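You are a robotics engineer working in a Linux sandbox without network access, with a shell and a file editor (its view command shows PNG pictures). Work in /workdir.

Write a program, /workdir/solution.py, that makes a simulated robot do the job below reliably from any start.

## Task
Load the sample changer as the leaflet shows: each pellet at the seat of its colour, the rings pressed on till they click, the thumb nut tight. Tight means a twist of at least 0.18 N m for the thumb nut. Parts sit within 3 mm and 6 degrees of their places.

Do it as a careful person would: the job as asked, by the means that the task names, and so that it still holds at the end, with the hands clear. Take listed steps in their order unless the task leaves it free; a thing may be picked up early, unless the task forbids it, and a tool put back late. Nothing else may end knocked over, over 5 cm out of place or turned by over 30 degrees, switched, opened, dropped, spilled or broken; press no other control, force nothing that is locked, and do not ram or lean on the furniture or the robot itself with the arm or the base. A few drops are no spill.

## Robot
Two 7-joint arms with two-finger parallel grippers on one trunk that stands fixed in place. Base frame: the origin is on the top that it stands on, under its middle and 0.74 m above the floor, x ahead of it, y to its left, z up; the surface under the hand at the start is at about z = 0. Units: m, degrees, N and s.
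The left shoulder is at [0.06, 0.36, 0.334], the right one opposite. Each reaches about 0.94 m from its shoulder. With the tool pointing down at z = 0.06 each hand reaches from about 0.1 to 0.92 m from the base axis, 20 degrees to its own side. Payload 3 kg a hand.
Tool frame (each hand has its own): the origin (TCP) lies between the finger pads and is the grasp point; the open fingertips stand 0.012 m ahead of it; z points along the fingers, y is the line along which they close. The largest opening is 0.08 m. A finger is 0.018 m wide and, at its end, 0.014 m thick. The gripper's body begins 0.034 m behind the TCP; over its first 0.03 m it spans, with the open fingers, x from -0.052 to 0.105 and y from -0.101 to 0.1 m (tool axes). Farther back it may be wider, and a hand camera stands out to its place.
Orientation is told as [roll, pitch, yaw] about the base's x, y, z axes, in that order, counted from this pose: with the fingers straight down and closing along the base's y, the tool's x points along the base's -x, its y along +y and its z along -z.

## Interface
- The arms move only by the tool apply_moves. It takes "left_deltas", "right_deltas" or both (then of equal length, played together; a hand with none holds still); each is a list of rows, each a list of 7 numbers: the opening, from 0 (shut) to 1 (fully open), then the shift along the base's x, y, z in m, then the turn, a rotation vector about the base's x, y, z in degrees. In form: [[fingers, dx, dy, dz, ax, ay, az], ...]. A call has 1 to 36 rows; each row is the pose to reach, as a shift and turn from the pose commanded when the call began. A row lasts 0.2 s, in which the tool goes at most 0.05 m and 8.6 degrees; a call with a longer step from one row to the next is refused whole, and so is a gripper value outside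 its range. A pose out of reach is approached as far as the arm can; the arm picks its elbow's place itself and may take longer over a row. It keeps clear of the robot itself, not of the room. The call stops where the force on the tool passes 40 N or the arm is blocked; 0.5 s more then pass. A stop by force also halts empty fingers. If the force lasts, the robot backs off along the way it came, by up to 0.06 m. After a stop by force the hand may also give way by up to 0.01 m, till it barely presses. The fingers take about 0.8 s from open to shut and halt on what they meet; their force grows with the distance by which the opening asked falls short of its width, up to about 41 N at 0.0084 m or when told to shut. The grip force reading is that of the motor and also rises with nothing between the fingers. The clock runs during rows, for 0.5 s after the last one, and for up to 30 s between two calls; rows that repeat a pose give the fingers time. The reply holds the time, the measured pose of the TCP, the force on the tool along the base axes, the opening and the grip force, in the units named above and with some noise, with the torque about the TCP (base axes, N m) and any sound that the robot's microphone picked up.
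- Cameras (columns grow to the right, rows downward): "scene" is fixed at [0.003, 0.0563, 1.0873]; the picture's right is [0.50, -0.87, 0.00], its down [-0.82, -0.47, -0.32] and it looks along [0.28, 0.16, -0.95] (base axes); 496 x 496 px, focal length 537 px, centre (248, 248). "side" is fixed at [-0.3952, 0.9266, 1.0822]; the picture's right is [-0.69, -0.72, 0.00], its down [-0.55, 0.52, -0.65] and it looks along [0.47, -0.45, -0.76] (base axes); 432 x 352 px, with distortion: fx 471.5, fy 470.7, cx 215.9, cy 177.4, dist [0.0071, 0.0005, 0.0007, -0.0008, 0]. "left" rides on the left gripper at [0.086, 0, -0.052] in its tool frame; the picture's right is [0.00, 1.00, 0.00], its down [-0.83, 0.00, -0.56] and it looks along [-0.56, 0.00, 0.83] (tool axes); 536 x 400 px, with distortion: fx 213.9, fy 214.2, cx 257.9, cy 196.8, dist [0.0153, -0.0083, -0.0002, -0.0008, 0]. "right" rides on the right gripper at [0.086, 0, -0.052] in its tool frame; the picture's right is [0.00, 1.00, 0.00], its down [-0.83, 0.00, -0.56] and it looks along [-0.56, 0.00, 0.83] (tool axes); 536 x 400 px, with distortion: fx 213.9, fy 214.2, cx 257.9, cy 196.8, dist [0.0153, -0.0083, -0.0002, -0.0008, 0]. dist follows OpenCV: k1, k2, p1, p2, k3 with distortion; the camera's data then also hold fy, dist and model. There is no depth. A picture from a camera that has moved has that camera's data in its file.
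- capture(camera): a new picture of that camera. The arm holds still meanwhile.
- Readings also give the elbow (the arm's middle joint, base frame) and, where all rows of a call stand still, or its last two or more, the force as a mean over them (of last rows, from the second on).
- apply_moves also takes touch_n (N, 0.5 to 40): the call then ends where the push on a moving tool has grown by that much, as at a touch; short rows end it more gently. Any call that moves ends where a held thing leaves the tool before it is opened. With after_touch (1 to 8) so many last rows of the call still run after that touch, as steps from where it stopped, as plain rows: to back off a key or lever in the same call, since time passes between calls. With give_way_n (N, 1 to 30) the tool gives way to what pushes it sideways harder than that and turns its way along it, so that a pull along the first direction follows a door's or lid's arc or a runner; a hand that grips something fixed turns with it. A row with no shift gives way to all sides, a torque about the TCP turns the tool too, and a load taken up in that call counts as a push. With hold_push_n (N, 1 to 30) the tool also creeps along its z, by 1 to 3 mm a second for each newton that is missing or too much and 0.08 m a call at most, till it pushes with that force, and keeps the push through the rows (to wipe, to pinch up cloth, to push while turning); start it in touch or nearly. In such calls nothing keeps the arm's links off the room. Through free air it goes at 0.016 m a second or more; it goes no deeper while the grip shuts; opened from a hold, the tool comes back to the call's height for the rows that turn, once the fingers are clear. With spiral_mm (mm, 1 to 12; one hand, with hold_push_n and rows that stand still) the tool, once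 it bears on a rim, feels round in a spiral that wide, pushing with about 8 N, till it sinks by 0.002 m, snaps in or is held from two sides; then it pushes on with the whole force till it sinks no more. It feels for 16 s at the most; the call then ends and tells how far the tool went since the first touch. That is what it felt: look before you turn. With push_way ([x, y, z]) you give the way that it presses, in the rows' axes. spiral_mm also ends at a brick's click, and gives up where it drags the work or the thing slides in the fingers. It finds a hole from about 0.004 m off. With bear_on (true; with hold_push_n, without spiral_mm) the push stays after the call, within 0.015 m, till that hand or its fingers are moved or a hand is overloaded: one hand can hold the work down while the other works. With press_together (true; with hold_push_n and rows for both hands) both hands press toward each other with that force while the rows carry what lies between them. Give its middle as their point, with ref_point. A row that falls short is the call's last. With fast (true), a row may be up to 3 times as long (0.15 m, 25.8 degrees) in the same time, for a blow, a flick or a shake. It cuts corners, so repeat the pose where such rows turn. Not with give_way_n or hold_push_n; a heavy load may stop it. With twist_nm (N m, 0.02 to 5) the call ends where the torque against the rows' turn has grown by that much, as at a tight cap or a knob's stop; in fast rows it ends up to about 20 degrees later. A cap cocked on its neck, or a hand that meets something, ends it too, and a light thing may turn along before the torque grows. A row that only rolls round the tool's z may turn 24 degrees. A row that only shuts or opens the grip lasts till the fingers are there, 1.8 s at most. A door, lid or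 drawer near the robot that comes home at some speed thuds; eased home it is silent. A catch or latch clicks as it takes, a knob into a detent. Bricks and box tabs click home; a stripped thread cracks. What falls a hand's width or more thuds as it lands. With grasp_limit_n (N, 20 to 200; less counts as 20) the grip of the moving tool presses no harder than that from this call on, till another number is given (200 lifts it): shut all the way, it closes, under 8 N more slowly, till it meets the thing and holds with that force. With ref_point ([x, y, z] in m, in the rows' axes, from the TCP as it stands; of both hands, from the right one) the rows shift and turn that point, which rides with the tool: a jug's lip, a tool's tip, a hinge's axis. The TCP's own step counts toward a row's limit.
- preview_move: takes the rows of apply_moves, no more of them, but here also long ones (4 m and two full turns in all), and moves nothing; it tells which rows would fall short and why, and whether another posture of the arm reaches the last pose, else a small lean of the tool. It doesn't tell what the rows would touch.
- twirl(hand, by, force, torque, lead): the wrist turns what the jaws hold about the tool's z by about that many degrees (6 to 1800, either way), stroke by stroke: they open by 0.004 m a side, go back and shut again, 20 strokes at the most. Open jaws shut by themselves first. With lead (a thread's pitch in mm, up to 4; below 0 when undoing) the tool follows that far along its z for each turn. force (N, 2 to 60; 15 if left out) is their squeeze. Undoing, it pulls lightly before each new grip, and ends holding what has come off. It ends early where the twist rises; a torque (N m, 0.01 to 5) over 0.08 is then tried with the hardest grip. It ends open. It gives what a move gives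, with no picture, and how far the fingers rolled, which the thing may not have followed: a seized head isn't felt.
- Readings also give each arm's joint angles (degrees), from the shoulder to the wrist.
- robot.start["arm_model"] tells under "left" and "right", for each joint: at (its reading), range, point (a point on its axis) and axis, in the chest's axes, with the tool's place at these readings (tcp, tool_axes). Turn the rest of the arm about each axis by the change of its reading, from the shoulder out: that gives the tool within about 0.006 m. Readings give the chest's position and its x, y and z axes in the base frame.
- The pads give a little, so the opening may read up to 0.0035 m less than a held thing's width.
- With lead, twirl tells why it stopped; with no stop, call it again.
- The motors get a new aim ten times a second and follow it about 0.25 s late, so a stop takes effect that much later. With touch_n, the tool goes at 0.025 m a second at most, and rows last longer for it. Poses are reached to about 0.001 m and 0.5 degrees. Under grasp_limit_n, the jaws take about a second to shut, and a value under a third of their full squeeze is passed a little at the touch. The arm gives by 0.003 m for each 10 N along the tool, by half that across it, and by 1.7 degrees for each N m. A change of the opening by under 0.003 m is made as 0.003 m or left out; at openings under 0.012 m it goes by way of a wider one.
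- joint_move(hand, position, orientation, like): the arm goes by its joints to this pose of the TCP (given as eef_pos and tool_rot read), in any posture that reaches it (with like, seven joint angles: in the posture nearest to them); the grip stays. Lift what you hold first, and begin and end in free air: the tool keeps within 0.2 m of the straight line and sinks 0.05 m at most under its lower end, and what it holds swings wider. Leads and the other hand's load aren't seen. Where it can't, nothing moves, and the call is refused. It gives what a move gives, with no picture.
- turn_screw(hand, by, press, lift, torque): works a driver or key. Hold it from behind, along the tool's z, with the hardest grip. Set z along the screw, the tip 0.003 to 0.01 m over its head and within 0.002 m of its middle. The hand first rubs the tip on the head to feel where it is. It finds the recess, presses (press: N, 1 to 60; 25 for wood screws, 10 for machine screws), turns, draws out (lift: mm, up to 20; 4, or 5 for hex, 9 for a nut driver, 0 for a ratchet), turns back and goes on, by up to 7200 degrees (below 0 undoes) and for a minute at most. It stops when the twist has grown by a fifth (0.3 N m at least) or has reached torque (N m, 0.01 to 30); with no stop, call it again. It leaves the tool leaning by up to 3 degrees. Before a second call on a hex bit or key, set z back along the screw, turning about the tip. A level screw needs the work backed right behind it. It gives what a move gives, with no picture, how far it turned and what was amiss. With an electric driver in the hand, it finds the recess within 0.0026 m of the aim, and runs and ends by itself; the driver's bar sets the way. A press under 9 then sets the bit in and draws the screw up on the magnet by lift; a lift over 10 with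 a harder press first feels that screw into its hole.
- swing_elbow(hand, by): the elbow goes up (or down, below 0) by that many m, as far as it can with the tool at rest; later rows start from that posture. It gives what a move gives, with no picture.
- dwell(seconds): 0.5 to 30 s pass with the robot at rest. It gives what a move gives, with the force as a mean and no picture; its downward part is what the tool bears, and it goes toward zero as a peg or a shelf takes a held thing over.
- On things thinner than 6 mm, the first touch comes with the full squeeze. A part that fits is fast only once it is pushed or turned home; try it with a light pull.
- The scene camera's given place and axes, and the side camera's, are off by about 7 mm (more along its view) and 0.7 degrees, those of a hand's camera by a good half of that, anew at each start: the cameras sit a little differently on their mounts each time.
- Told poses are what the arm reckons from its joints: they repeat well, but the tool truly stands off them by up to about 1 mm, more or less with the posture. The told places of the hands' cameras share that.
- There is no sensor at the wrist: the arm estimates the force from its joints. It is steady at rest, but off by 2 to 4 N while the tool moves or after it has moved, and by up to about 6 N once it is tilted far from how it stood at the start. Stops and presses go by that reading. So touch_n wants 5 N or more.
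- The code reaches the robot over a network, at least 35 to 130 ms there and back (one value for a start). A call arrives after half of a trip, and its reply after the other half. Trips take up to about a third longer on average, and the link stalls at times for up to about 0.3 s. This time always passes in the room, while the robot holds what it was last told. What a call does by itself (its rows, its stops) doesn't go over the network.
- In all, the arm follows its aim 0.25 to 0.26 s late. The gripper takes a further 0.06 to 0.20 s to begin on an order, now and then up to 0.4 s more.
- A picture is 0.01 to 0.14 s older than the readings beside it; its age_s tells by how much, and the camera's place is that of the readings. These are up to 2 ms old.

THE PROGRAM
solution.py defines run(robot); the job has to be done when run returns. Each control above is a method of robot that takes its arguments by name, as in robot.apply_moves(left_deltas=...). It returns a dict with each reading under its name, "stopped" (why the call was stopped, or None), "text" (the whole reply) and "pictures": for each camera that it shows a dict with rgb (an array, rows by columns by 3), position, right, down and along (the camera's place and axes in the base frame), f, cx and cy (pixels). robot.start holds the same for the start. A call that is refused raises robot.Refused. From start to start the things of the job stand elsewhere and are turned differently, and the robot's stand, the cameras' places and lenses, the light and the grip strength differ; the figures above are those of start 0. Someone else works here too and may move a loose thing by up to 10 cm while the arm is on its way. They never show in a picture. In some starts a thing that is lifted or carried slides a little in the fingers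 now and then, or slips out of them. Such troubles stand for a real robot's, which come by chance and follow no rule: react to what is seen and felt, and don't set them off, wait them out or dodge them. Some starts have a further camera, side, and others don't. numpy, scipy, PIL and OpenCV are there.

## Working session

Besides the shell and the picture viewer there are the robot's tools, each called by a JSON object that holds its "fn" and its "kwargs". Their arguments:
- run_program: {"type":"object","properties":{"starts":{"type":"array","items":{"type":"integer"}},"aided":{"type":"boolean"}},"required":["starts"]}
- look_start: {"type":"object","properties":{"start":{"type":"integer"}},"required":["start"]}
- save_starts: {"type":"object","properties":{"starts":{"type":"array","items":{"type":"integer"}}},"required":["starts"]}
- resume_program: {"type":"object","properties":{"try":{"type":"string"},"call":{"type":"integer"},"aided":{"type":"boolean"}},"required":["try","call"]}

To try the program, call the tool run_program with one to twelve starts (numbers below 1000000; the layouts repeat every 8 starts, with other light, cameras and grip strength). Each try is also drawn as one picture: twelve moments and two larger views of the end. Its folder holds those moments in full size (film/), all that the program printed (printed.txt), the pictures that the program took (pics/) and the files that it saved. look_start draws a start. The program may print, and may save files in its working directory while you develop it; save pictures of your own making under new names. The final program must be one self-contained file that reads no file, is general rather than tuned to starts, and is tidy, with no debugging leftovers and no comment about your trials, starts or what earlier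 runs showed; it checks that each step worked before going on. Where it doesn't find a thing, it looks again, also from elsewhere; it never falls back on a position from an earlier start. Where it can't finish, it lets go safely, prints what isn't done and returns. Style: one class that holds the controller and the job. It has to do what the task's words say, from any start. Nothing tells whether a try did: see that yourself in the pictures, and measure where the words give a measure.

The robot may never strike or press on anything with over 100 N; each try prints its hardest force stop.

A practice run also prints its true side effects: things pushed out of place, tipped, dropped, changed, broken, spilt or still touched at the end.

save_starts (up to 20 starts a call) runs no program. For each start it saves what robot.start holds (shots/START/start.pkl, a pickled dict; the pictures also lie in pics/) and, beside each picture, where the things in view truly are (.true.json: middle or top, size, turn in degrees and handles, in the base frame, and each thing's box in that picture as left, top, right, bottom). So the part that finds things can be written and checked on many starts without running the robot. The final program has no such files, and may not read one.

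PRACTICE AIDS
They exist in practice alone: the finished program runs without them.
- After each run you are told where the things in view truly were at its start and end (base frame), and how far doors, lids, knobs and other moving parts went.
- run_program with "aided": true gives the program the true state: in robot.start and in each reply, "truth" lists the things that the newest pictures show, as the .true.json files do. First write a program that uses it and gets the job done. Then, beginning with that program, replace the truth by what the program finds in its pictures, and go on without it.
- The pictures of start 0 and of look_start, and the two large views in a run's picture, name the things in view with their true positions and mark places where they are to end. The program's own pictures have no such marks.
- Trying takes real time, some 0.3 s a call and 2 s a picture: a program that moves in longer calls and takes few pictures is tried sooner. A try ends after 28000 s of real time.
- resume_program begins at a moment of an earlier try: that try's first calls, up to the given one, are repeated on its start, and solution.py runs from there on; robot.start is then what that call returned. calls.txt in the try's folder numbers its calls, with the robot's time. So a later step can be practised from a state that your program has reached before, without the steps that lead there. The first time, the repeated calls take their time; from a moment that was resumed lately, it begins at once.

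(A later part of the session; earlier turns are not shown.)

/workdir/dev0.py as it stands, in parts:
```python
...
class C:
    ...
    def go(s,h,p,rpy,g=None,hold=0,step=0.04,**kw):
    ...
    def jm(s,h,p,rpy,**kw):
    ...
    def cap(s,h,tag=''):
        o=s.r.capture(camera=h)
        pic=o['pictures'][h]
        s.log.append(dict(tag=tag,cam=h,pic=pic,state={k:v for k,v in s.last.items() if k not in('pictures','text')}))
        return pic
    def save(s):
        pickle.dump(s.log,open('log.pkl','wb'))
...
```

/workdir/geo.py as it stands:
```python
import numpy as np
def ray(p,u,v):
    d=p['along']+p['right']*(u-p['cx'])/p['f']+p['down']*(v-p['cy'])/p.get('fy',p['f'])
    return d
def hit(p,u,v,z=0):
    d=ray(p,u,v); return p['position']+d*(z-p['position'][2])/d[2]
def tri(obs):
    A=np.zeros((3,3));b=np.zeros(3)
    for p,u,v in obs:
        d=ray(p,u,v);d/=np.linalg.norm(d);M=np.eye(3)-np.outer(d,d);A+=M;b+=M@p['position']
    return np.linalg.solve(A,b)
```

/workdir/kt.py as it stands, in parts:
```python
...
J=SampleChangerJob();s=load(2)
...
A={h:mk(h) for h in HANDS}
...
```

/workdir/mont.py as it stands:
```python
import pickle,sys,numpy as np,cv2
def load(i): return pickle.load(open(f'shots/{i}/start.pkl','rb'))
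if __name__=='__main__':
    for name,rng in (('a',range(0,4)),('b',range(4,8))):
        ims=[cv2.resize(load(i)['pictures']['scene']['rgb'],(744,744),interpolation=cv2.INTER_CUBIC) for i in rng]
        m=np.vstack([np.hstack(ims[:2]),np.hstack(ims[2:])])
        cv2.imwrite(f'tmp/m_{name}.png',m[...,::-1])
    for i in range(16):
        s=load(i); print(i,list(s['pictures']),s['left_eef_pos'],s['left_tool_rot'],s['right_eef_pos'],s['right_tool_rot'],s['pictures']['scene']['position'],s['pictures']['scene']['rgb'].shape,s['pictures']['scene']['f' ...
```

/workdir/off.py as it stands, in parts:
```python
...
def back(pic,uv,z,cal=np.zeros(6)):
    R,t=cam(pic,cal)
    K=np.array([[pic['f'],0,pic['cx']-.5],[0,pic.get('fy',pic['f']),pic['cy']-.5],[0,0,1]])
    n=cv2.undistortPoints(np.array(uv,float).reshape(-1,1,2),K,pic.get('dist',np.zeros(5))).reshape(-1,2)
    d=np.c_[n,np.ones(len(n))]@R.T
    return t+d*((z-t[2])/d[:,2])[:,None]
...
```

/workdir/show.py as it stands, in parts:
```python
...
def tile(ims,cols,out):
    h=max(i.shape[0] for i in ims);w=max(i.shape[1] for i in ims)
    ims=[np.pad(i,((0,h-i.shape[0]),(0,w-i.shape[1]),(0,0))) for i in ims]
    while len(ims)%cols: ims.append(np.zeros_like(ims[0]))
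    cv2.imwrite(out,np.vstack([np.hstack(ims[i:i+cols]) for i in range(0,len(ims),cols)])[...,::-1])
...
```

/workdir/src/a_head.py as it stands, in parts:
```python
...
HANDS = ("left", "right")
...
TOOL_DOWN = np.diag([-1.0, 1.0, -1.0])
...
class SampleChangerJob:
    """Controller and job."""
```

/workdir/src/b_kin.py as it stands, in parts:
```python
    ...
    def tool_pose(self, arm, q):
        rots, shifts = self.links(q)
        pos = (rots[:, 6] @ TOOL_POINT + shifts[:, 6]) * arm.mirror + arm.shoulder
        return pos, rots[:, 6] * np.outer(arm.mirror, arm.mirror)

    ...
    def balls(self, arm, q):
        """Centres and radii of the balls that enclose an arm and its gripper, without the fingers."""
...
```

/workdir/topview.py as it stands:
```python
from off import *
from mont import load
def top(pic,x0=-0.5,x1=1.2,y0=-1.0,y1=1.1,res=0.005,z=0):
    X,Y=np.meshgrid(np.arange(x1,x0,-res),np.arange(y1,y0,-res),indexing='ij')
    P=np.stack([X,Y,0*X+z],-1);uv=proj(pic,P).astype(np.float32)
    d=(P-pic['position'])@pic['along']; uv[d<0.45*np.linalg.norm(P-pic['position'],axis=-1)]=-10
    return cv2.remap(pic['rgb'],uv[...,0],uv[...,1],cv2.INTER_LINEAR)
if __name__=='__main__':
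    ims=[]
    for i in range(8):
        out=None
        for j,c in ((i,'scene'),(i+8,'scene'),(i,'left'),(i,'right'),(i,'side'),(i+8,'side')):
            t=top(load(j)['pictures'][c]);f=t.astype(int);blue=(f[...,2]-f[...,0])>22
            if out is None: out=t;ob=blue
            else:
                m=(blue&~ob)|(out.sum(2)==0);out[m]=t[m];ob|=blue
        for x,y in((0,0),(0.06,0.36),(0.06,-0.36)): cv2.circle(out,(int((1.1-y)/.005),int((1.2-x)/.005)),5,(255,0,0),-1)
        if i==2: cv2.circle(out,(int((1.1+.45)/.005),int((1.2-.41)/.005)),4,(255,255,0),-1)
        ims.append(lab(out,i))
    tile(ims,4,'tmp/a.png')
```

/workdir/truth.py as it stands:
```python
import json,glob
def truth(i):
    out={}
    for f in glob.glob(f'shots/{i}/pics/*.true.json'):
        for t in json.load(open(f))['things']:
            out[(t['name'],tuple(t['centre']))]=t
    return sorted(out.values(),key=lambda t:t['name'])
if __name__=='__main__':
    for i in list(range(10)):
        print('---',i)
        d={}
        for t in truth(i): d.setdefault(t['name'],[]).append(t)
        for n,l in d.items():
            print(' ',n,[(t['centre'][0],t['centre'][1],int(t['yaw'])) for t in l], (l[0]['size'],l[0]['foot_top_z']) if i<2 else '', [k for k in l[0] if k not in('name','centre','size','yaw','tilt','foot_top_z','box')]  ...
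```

View /workdir/tmp/a.png

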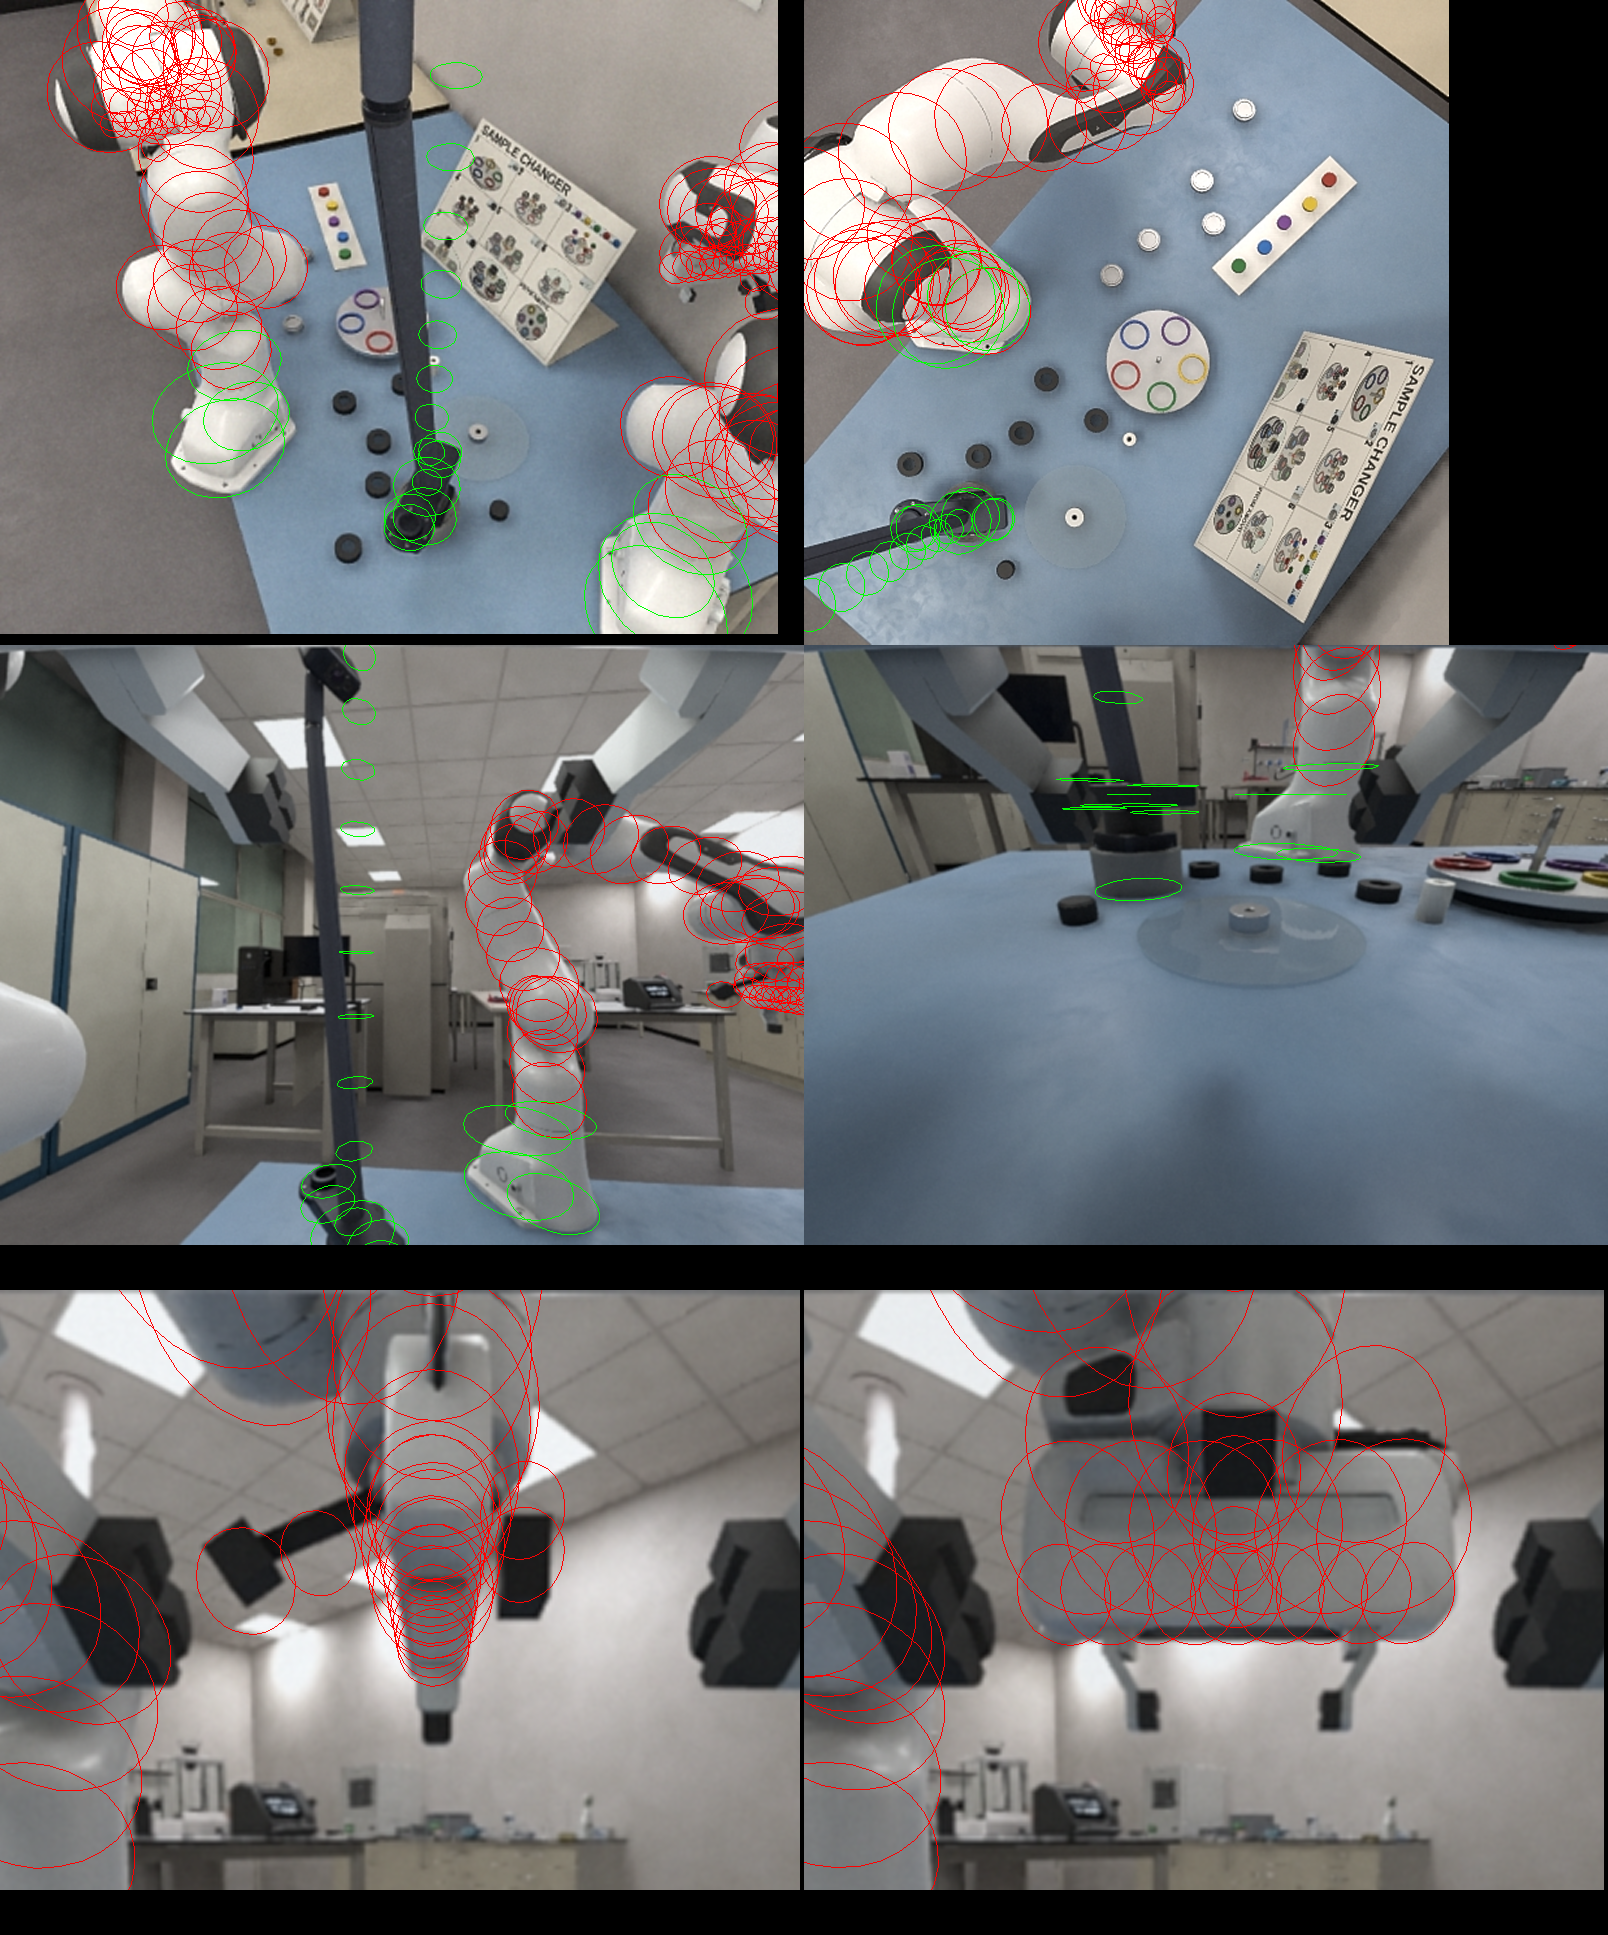

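```bash
cd /workdir; cat > kt2.py <<'E'
from kt import *
from geo import tri
L=pickle.load(open('runs/006_start2/log.pkl','rb'))
q=np.radians([[110.1,-37.8,-58.5,173.9,-52.8,41.6,-54.5],[113.0,-36.1,-58.5,173.2,-51.9,40.6,-52.5],[118.2,-34.1,-63.7,173.7,-56.5,37.9,-50.3],[111.5,-34.9,-61.1,172.9,-53.6,38.9,-53.0],[6.5,-43.9,1.6,162.7,2.2,61.0,-26.7]])
C,R=J.balls(A['right'],q);n=np.array([1,-1,0])/2**.5;d=C@n+R;print(d.max(1),d.argmax(1))
p=L[7]['pic'];print('edge',back(p,[[495,440],[440,492]],0)@n, back(p,[[483,277],[384,478],[385,256],[301,419]],[0.237,0.237,0,0]))
print(tri([(L[8]['pic'],386/1.8,110/1.8),(L[3]['pic'],536-313/1.5,400-77/1.5),(L[2]['pic'],536-(1350-1072),400-66)]))
print(tri([(L[3]['pic'],536-220,400-(515-496)),(L[2]['pic'],536-(1355-1072),400-24)]))
for i in range(16):
    s=load(i);p=s['pictures']['scene']
    if i<8: print(i,end=' ')
E
python3 kt2.py
```

```text
[0.5783 0.5708 0.5664 0.5697 0.5888] [15 15 15 15 36]
edge [0.6967 0.6685] [[ 0.748   0.1746  0.237 ]
 [ 0.5084 -0.1782  0.237 ]
 [ 0.617   0.2568  0.    ]
 [ 0.3823 -0.0879  0.    ]]
[-0.1488 -0.0036  0.8219]
[-0.1266  0.0145  0.9271]
0 1 2 3 4 5 6 7 
```

{"fn": "save_starts", "kwargs": {"starts": [16,17,18,19,20,21,22,23,24,25,26,27,28,29,30,31,32,33,34,35]}}

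```text
shots/16: start.pkl, pics/000_scene.true.json, pics/000_right.true.json, pics/000_left.true.json, pics/000_side.true.json
shots/17: start.pkl, pics/000_scene.true.json, pics/000_right.true.json, pics/000_left.true.json, pics/000_side.true.json
shots/18: start.pkl, pics/000_scene.true.json, pics/000_right.true.json, pics/000_left.true.json, pics/000_side.true.json
shots/19: start.pkl, pics/000_scene.true.json, pics/000_right.true.json, pics/000_left.true.json, pics/000_side.true.json
shots/20: start.pkl, pics/000_scene.true.json, pics/000_right.true.json, pics/000_left.true.json, pics/000_side.true.json
shots/21: start.pkl, pics/000_scene.true.json, pics/000_right.true.json, pics/000_left.true.json, pics/000_side.true.json
shots/22: start.pkl, pics/000_scene.true.json, pics/000_right.true.json, pics/000_left.true.json, pics/000_side.true.json
shots/23: start.pkl, pics/000_scene.true.json, pics/000_right.true.json, pics/000_left.true.json, pics/000_side.true.json
shots/24: start.pkl, pics/000_scene.true.json, pics/000_right.true.json, pics/000_left.true.json, pics/000_side.true.json
shots/25: start.pkl, pics/000_scene.true.json, pics/000_right.true.json, pics/000_left.true.json, pics/000_side.true.json
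shots/26: start.pkl, pics/000_scene.true.json, pics/000_right.true.json, pics/000_left.true.json, pics/000_side.true.json
shots/27: start.pkl, pics/000_scene.true.json, pics/000_right.true.json, pics/000_left.true.json, pics/000_side.true.json
shots/28: start.pkl, pics/000_scene.true.json, pics/000_right.true.json, pics/000_left.true.json, pics/000_side.true.json
shots/29: start.pkl, pics/000_scene.true.json, pics/000_right.true.json, pics/000_left.true.json, pics/000_side.true.json
shots/30: start.pkl, pics/000_scene.true.json, pics/000_right.true.json, pics/000_left.true.json, pics/000_side.true.json
shots/31: start.pkl, pics/000_scene.true.json, pics/000_right.true.json, pics/000_left.true.json, pics/000_side.true.json
shots/32: start.pkl, pics/000_scene.true.json, pics/000_right.true.json, pics/000_left.true.json, pics/000_side.true.json
shots/33: start.pkl, pics/000_scene.true.json, pics/000_right.true.json, pics/000_left.true.json, pics/000_side.true.json
shots/34: start.pkl, pics/000_scene.true.json, pics/000_right.true.json, pics/000_left.true.json, pics/000_side.true.json
shots/35: start.pkl, pics/000_scene.true.json, pics/000_right.true.json, pics/000_left.true.json, pics/000_side.true.json
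```

{"fn": "save_starts", "kwargs": {"starts": [36,37,38,39,40,41,42,43,44,45,46,47,48,49,50,51,52,53,54,55]}}

```text
shots/36: start.pkl, pics/000_scene.true.json, pics/000_right.true.json, pics/000_left.true.json, pics/000_side.true.json
shots/37: start.pkl, pics/000_scene.true.json, pics/000_right.true.json, pics/000_left.true.json, pics/000_side.true.json
shots/38: start.pkl, pics/000_scene.true.json, pics/000_right.true.json, pics/000_left.true.json, pics/000_side.true.json
shots/39: start.pkl, pics/000_scene.true.json, pics/000_right.true.json, pics/000_left.true.json, pics/000_side.true.json
shots/40: start.pkl, pics/000_scene.true.json, pics/000_right.true.json, pics/000_left.true.json, pics/000_side.true.json
shots/41: start.pkl, pics/000_scene.true.json, pics/000_right.true.json, pics/000_left.true.json, pics/000_side.true.json
shots/42: start.pkl, pics/000_scene.true.json, pics/000_right.true.json, pics/000_left.true.json, pics/000_side.true.json
shots/43: start.pkl, pics/000_scene.true.json, pics/000_right.true.json, pics/000_left.true.json, pics/000_side.true.json
shots/44: start.pkl, pics/000_scene.true.json, pics/000_right.true.json, pics/000_left.true.json, pics/000_side.true.json
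shots/45: start.pkl, pics/000_scene.true.json, pics/000_right.true.json, pics/000_left.true.json, pics/000_side.true.json
shots/46: start.pkl, pics/000_scene.true.json, pics/000_right.true.json, pics/000_left.true.json, pics/000_side.true.json
shots/47: start.pkl, pics/000_scene.true.json, pics/000_right.true.json, pics/000_left.true.json, pics/000_side.true.json
shots/48: start.pkl, pics/000_scene.true.json, pics/000_right.true.json, pics/000_left.true.json, pics/000_side.true.json
shots/49: start.pkl, pics/000_scene.true.json, pics/000_right.true.json, pics/000_left.true.json, pics/000_side.true.json
shots/50: start.pkl, pics/000_scene.true.json, pics/000_right.true.json, pics/000_left.true.json, pics/000_side.true.json
shots/51: start.pkl, pics/000_scene.true.json, pics/000_right.true.json, pics/000_left.true.json, pics/000_side.true.json
shots/52: start.pkl, pics/000_scene.true.json, pics/000_right.true.json, pics/000_left.true.json, pics/000_side.true.json
shots/53: start.pkl, pics/000_scene.true.json, pics/000_right.true.json, pics/000_left.true.json, pics/000_side.true.json
shots/54: start.pkl, pics/000_scene.true.json, pics/000_right.true.json, pics/000_left.true.json, pics/000_side.true.json
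shots/55: start.pkl, pics/000_scene.true.json, pics/000_right.true.json, pics/000_left.true.json, pics/000_side.true.json
```

```bash
cd /workdir; cat > st1.py <<'E'
from topview import *
from truth import truth
np.set_printoptions(suppress=True,linewidth=200,precision=2)
ims=[];rows=[]
for i in range(56):
    s=load(i);ims.append(lab(cv2.resize(s['pictures']['scene']['rgb'],(200,200),interpolation=cv2.INTER_AREA),i))
    r=[]
    for c in('scene','left','right'):
        im=cv2.GaussianBlur(s['pictures'][c]['rgb'],(0,0),1.5).astype(float)+3
        if c!='scene': im=im[:250]
        b=np.log(im[...,2]/im[...,0]).ravel();g=np.log(im[...,1]/np.sqrt(im[...,0]*im[...,2])).ravel()
        t=b>np.percentile(b,99)*0.55
        r+= [np.median(b[t]),np.median(g[t]),np.median(b[~t]),np.median(g[~t]),np.median(im[...,1].ravel()[t])]
    rows.append(r)
rows=np.array(rows);print(rows.min(0));print(np.percentile(rows,10,axis=0));print(np.median(rows,0));print(np.percentile(rows,90,axis=0));print(rows.max(0))
print([ (i,[t['centre'][:2] for t in truth(i) if 'changer' in t['name']]) for i in range(0,56,8)], all('side' in load(i)['pictures'] for i in range(56)))
tile(ims,8,'tmp/a.png')
E
python3 st1.py
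```

```text
[  0.14  -0.05  -0.18  -0.05 124.     0.11  -0.01  -0.21  -0.03  96.     0.16  -0.06  -0.18  -0.03  75.  ]
[  0.2   -0.01  -0.12  -0.01 129.     0.21  -0.01  -0.15  -0.01 121.     0.2   -0.    -0.14  -0.01 121.5 ]
[  0.27   0.01  -0.04   0.   140.5    0.28   0.01  -0.06   0.01 142.     0.3    0.01  -0.06   0.01 142.  ]
[  0.35   0.02   0.03   0.02 169.     0.38   0.03   0.03   0.02 167.     0.39   0.02   0.04   0.03 165.  ]
[  0.43   0.03   0.11   0.02 184.     0.48   0.04   0.13   0.05 208.     0.57   0.03   0.11   0.04 186.  ]
[(0, [[0.237, 0.25]]), (8, [[0.237, 0.25]]), (16, [[0.237, 0.25]]), (24, [[0.237, 0.25]]), (32, [[0.237, 0.25]]), (40, [[0.237, 0.25]]), (48, [[0.237, 0.25]])] True
```

View /workdir/tmp/a.png

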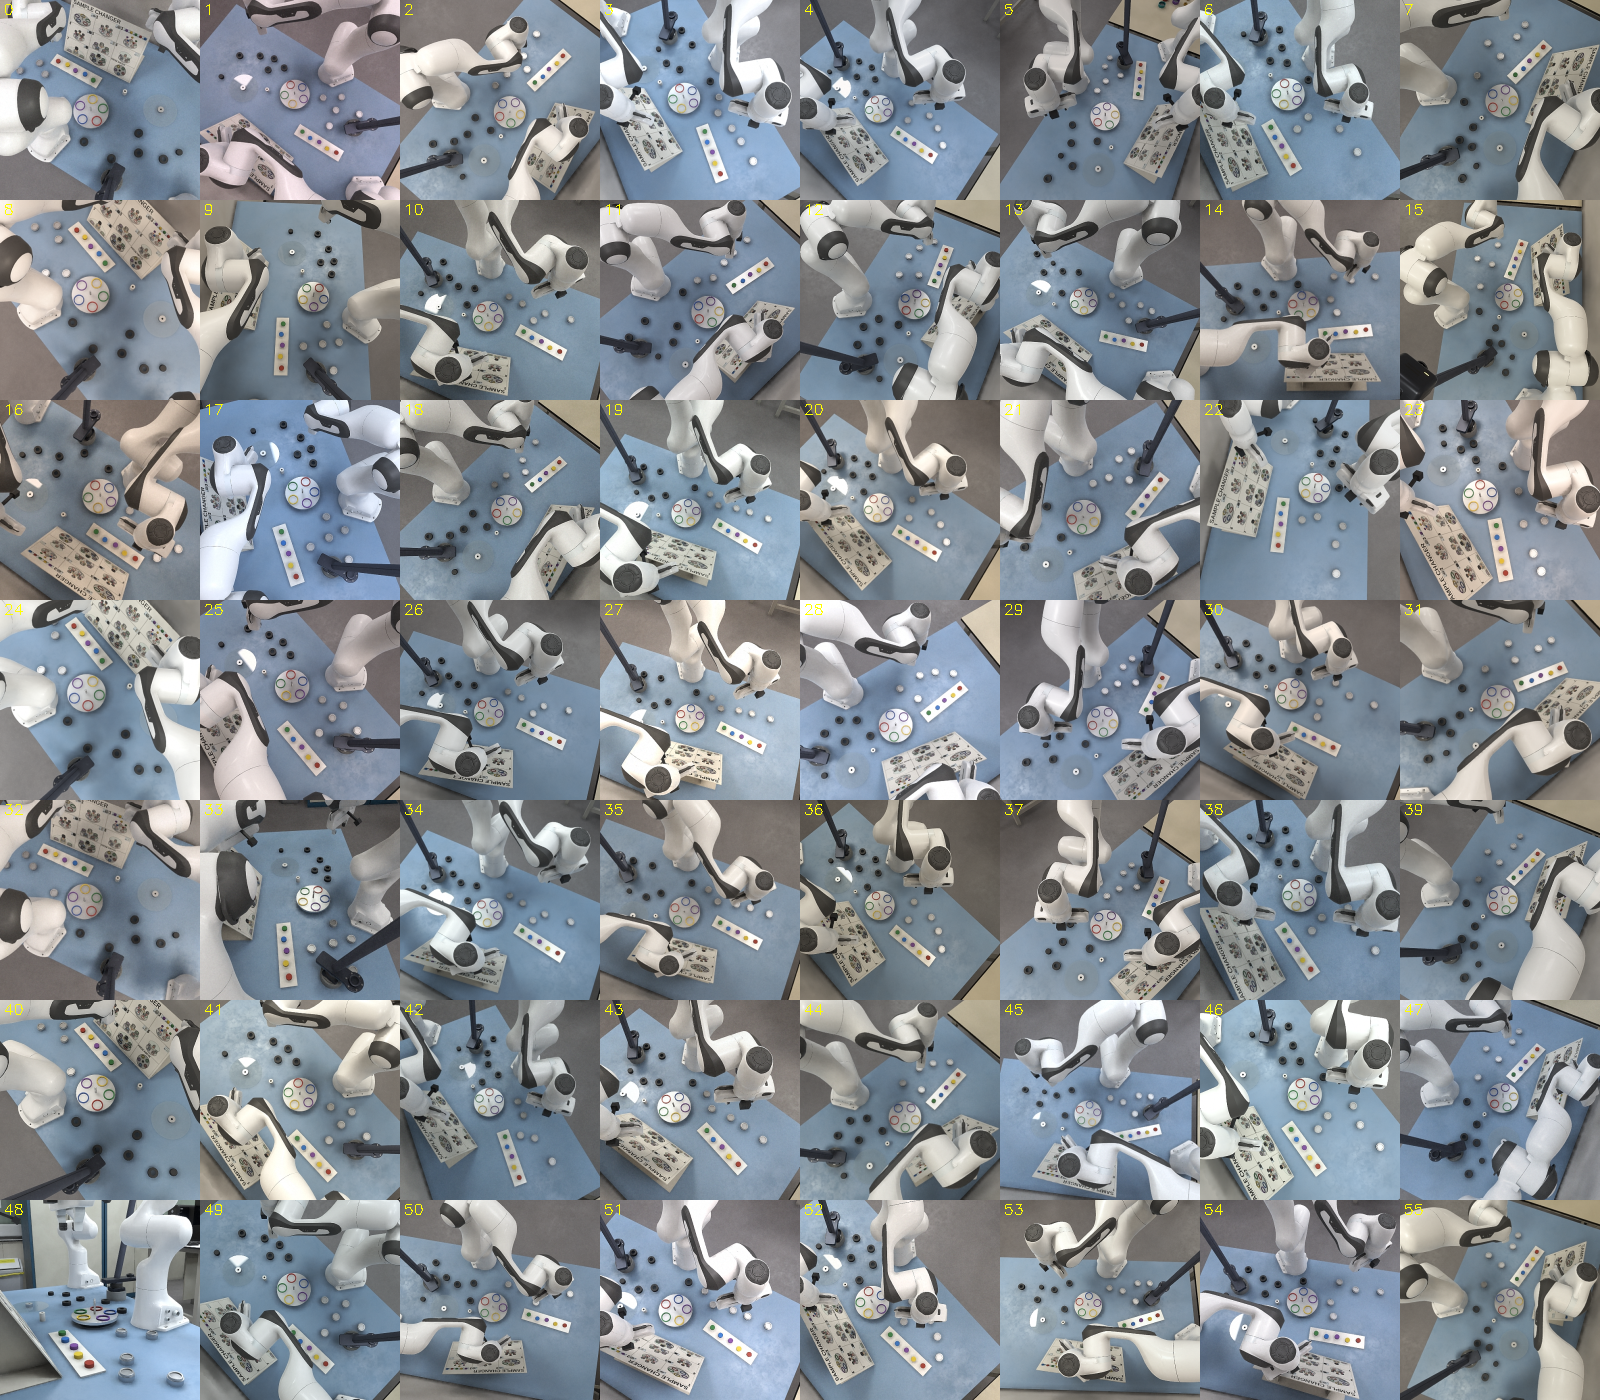

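```bash
cd /workdir; cat > solution.py <<'E'
import sys; sys.path.insert(0,'/workdir')
from dev0 import *
exec(open('/workdir/src/a_head.py').read()+open('/workdir/src/b_kin.py').read())
def run(robot):
    c=C(robot);J=SampleChangerJob();s=robot.start
    def mk(h):
        m=s['arm_model'][h];r=np.radians(m['range']);sg=-1 if h=='left' else 1
        return Bag(name=h,mirror=np.array([1,sg,1.]),shoulder=np.array(m['point'][0])+s['chest position'],low=r[:,0],high=r[:,1])
    A={h:mk(h) for h in HANDS}
    def jq(h,q):
        p,R=J.tool_pose(A[h],np.radians([q]))
        rpy=Rotation.from_matrix(R[0]@TOOL_DOWN).as_euler('xyz',degrees=True)
        t0=c.last['time'];d=abs(np.array(c.last[h+'_joint angles'])-q).max()
        o=c.jm(h,p[0].tolist(),rpy.tolist(),like=[float(x) for x in q])
        if o: print('DT',round(o['time']-t0,1),'dq',round(d),'err',(np.array(o[h+'_joint angles'])-q).round(1),((o[h+'_eef_pos']-p[0])*1000).round(1))
    for h in HANDS:
        c.go(h,[*c.p[h][:2],0.38],[0,0,0])
    for h in HANDS:
        q=np.array(c.last[h+'_joint angles'])
        for a in (100,10,-80,-170):
            q[6]=a;jq(h,q);c.cap(h,'spin')
    c.cap('scene');c.cap('side')
    c.save()
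E
```

```text
(no output)
```

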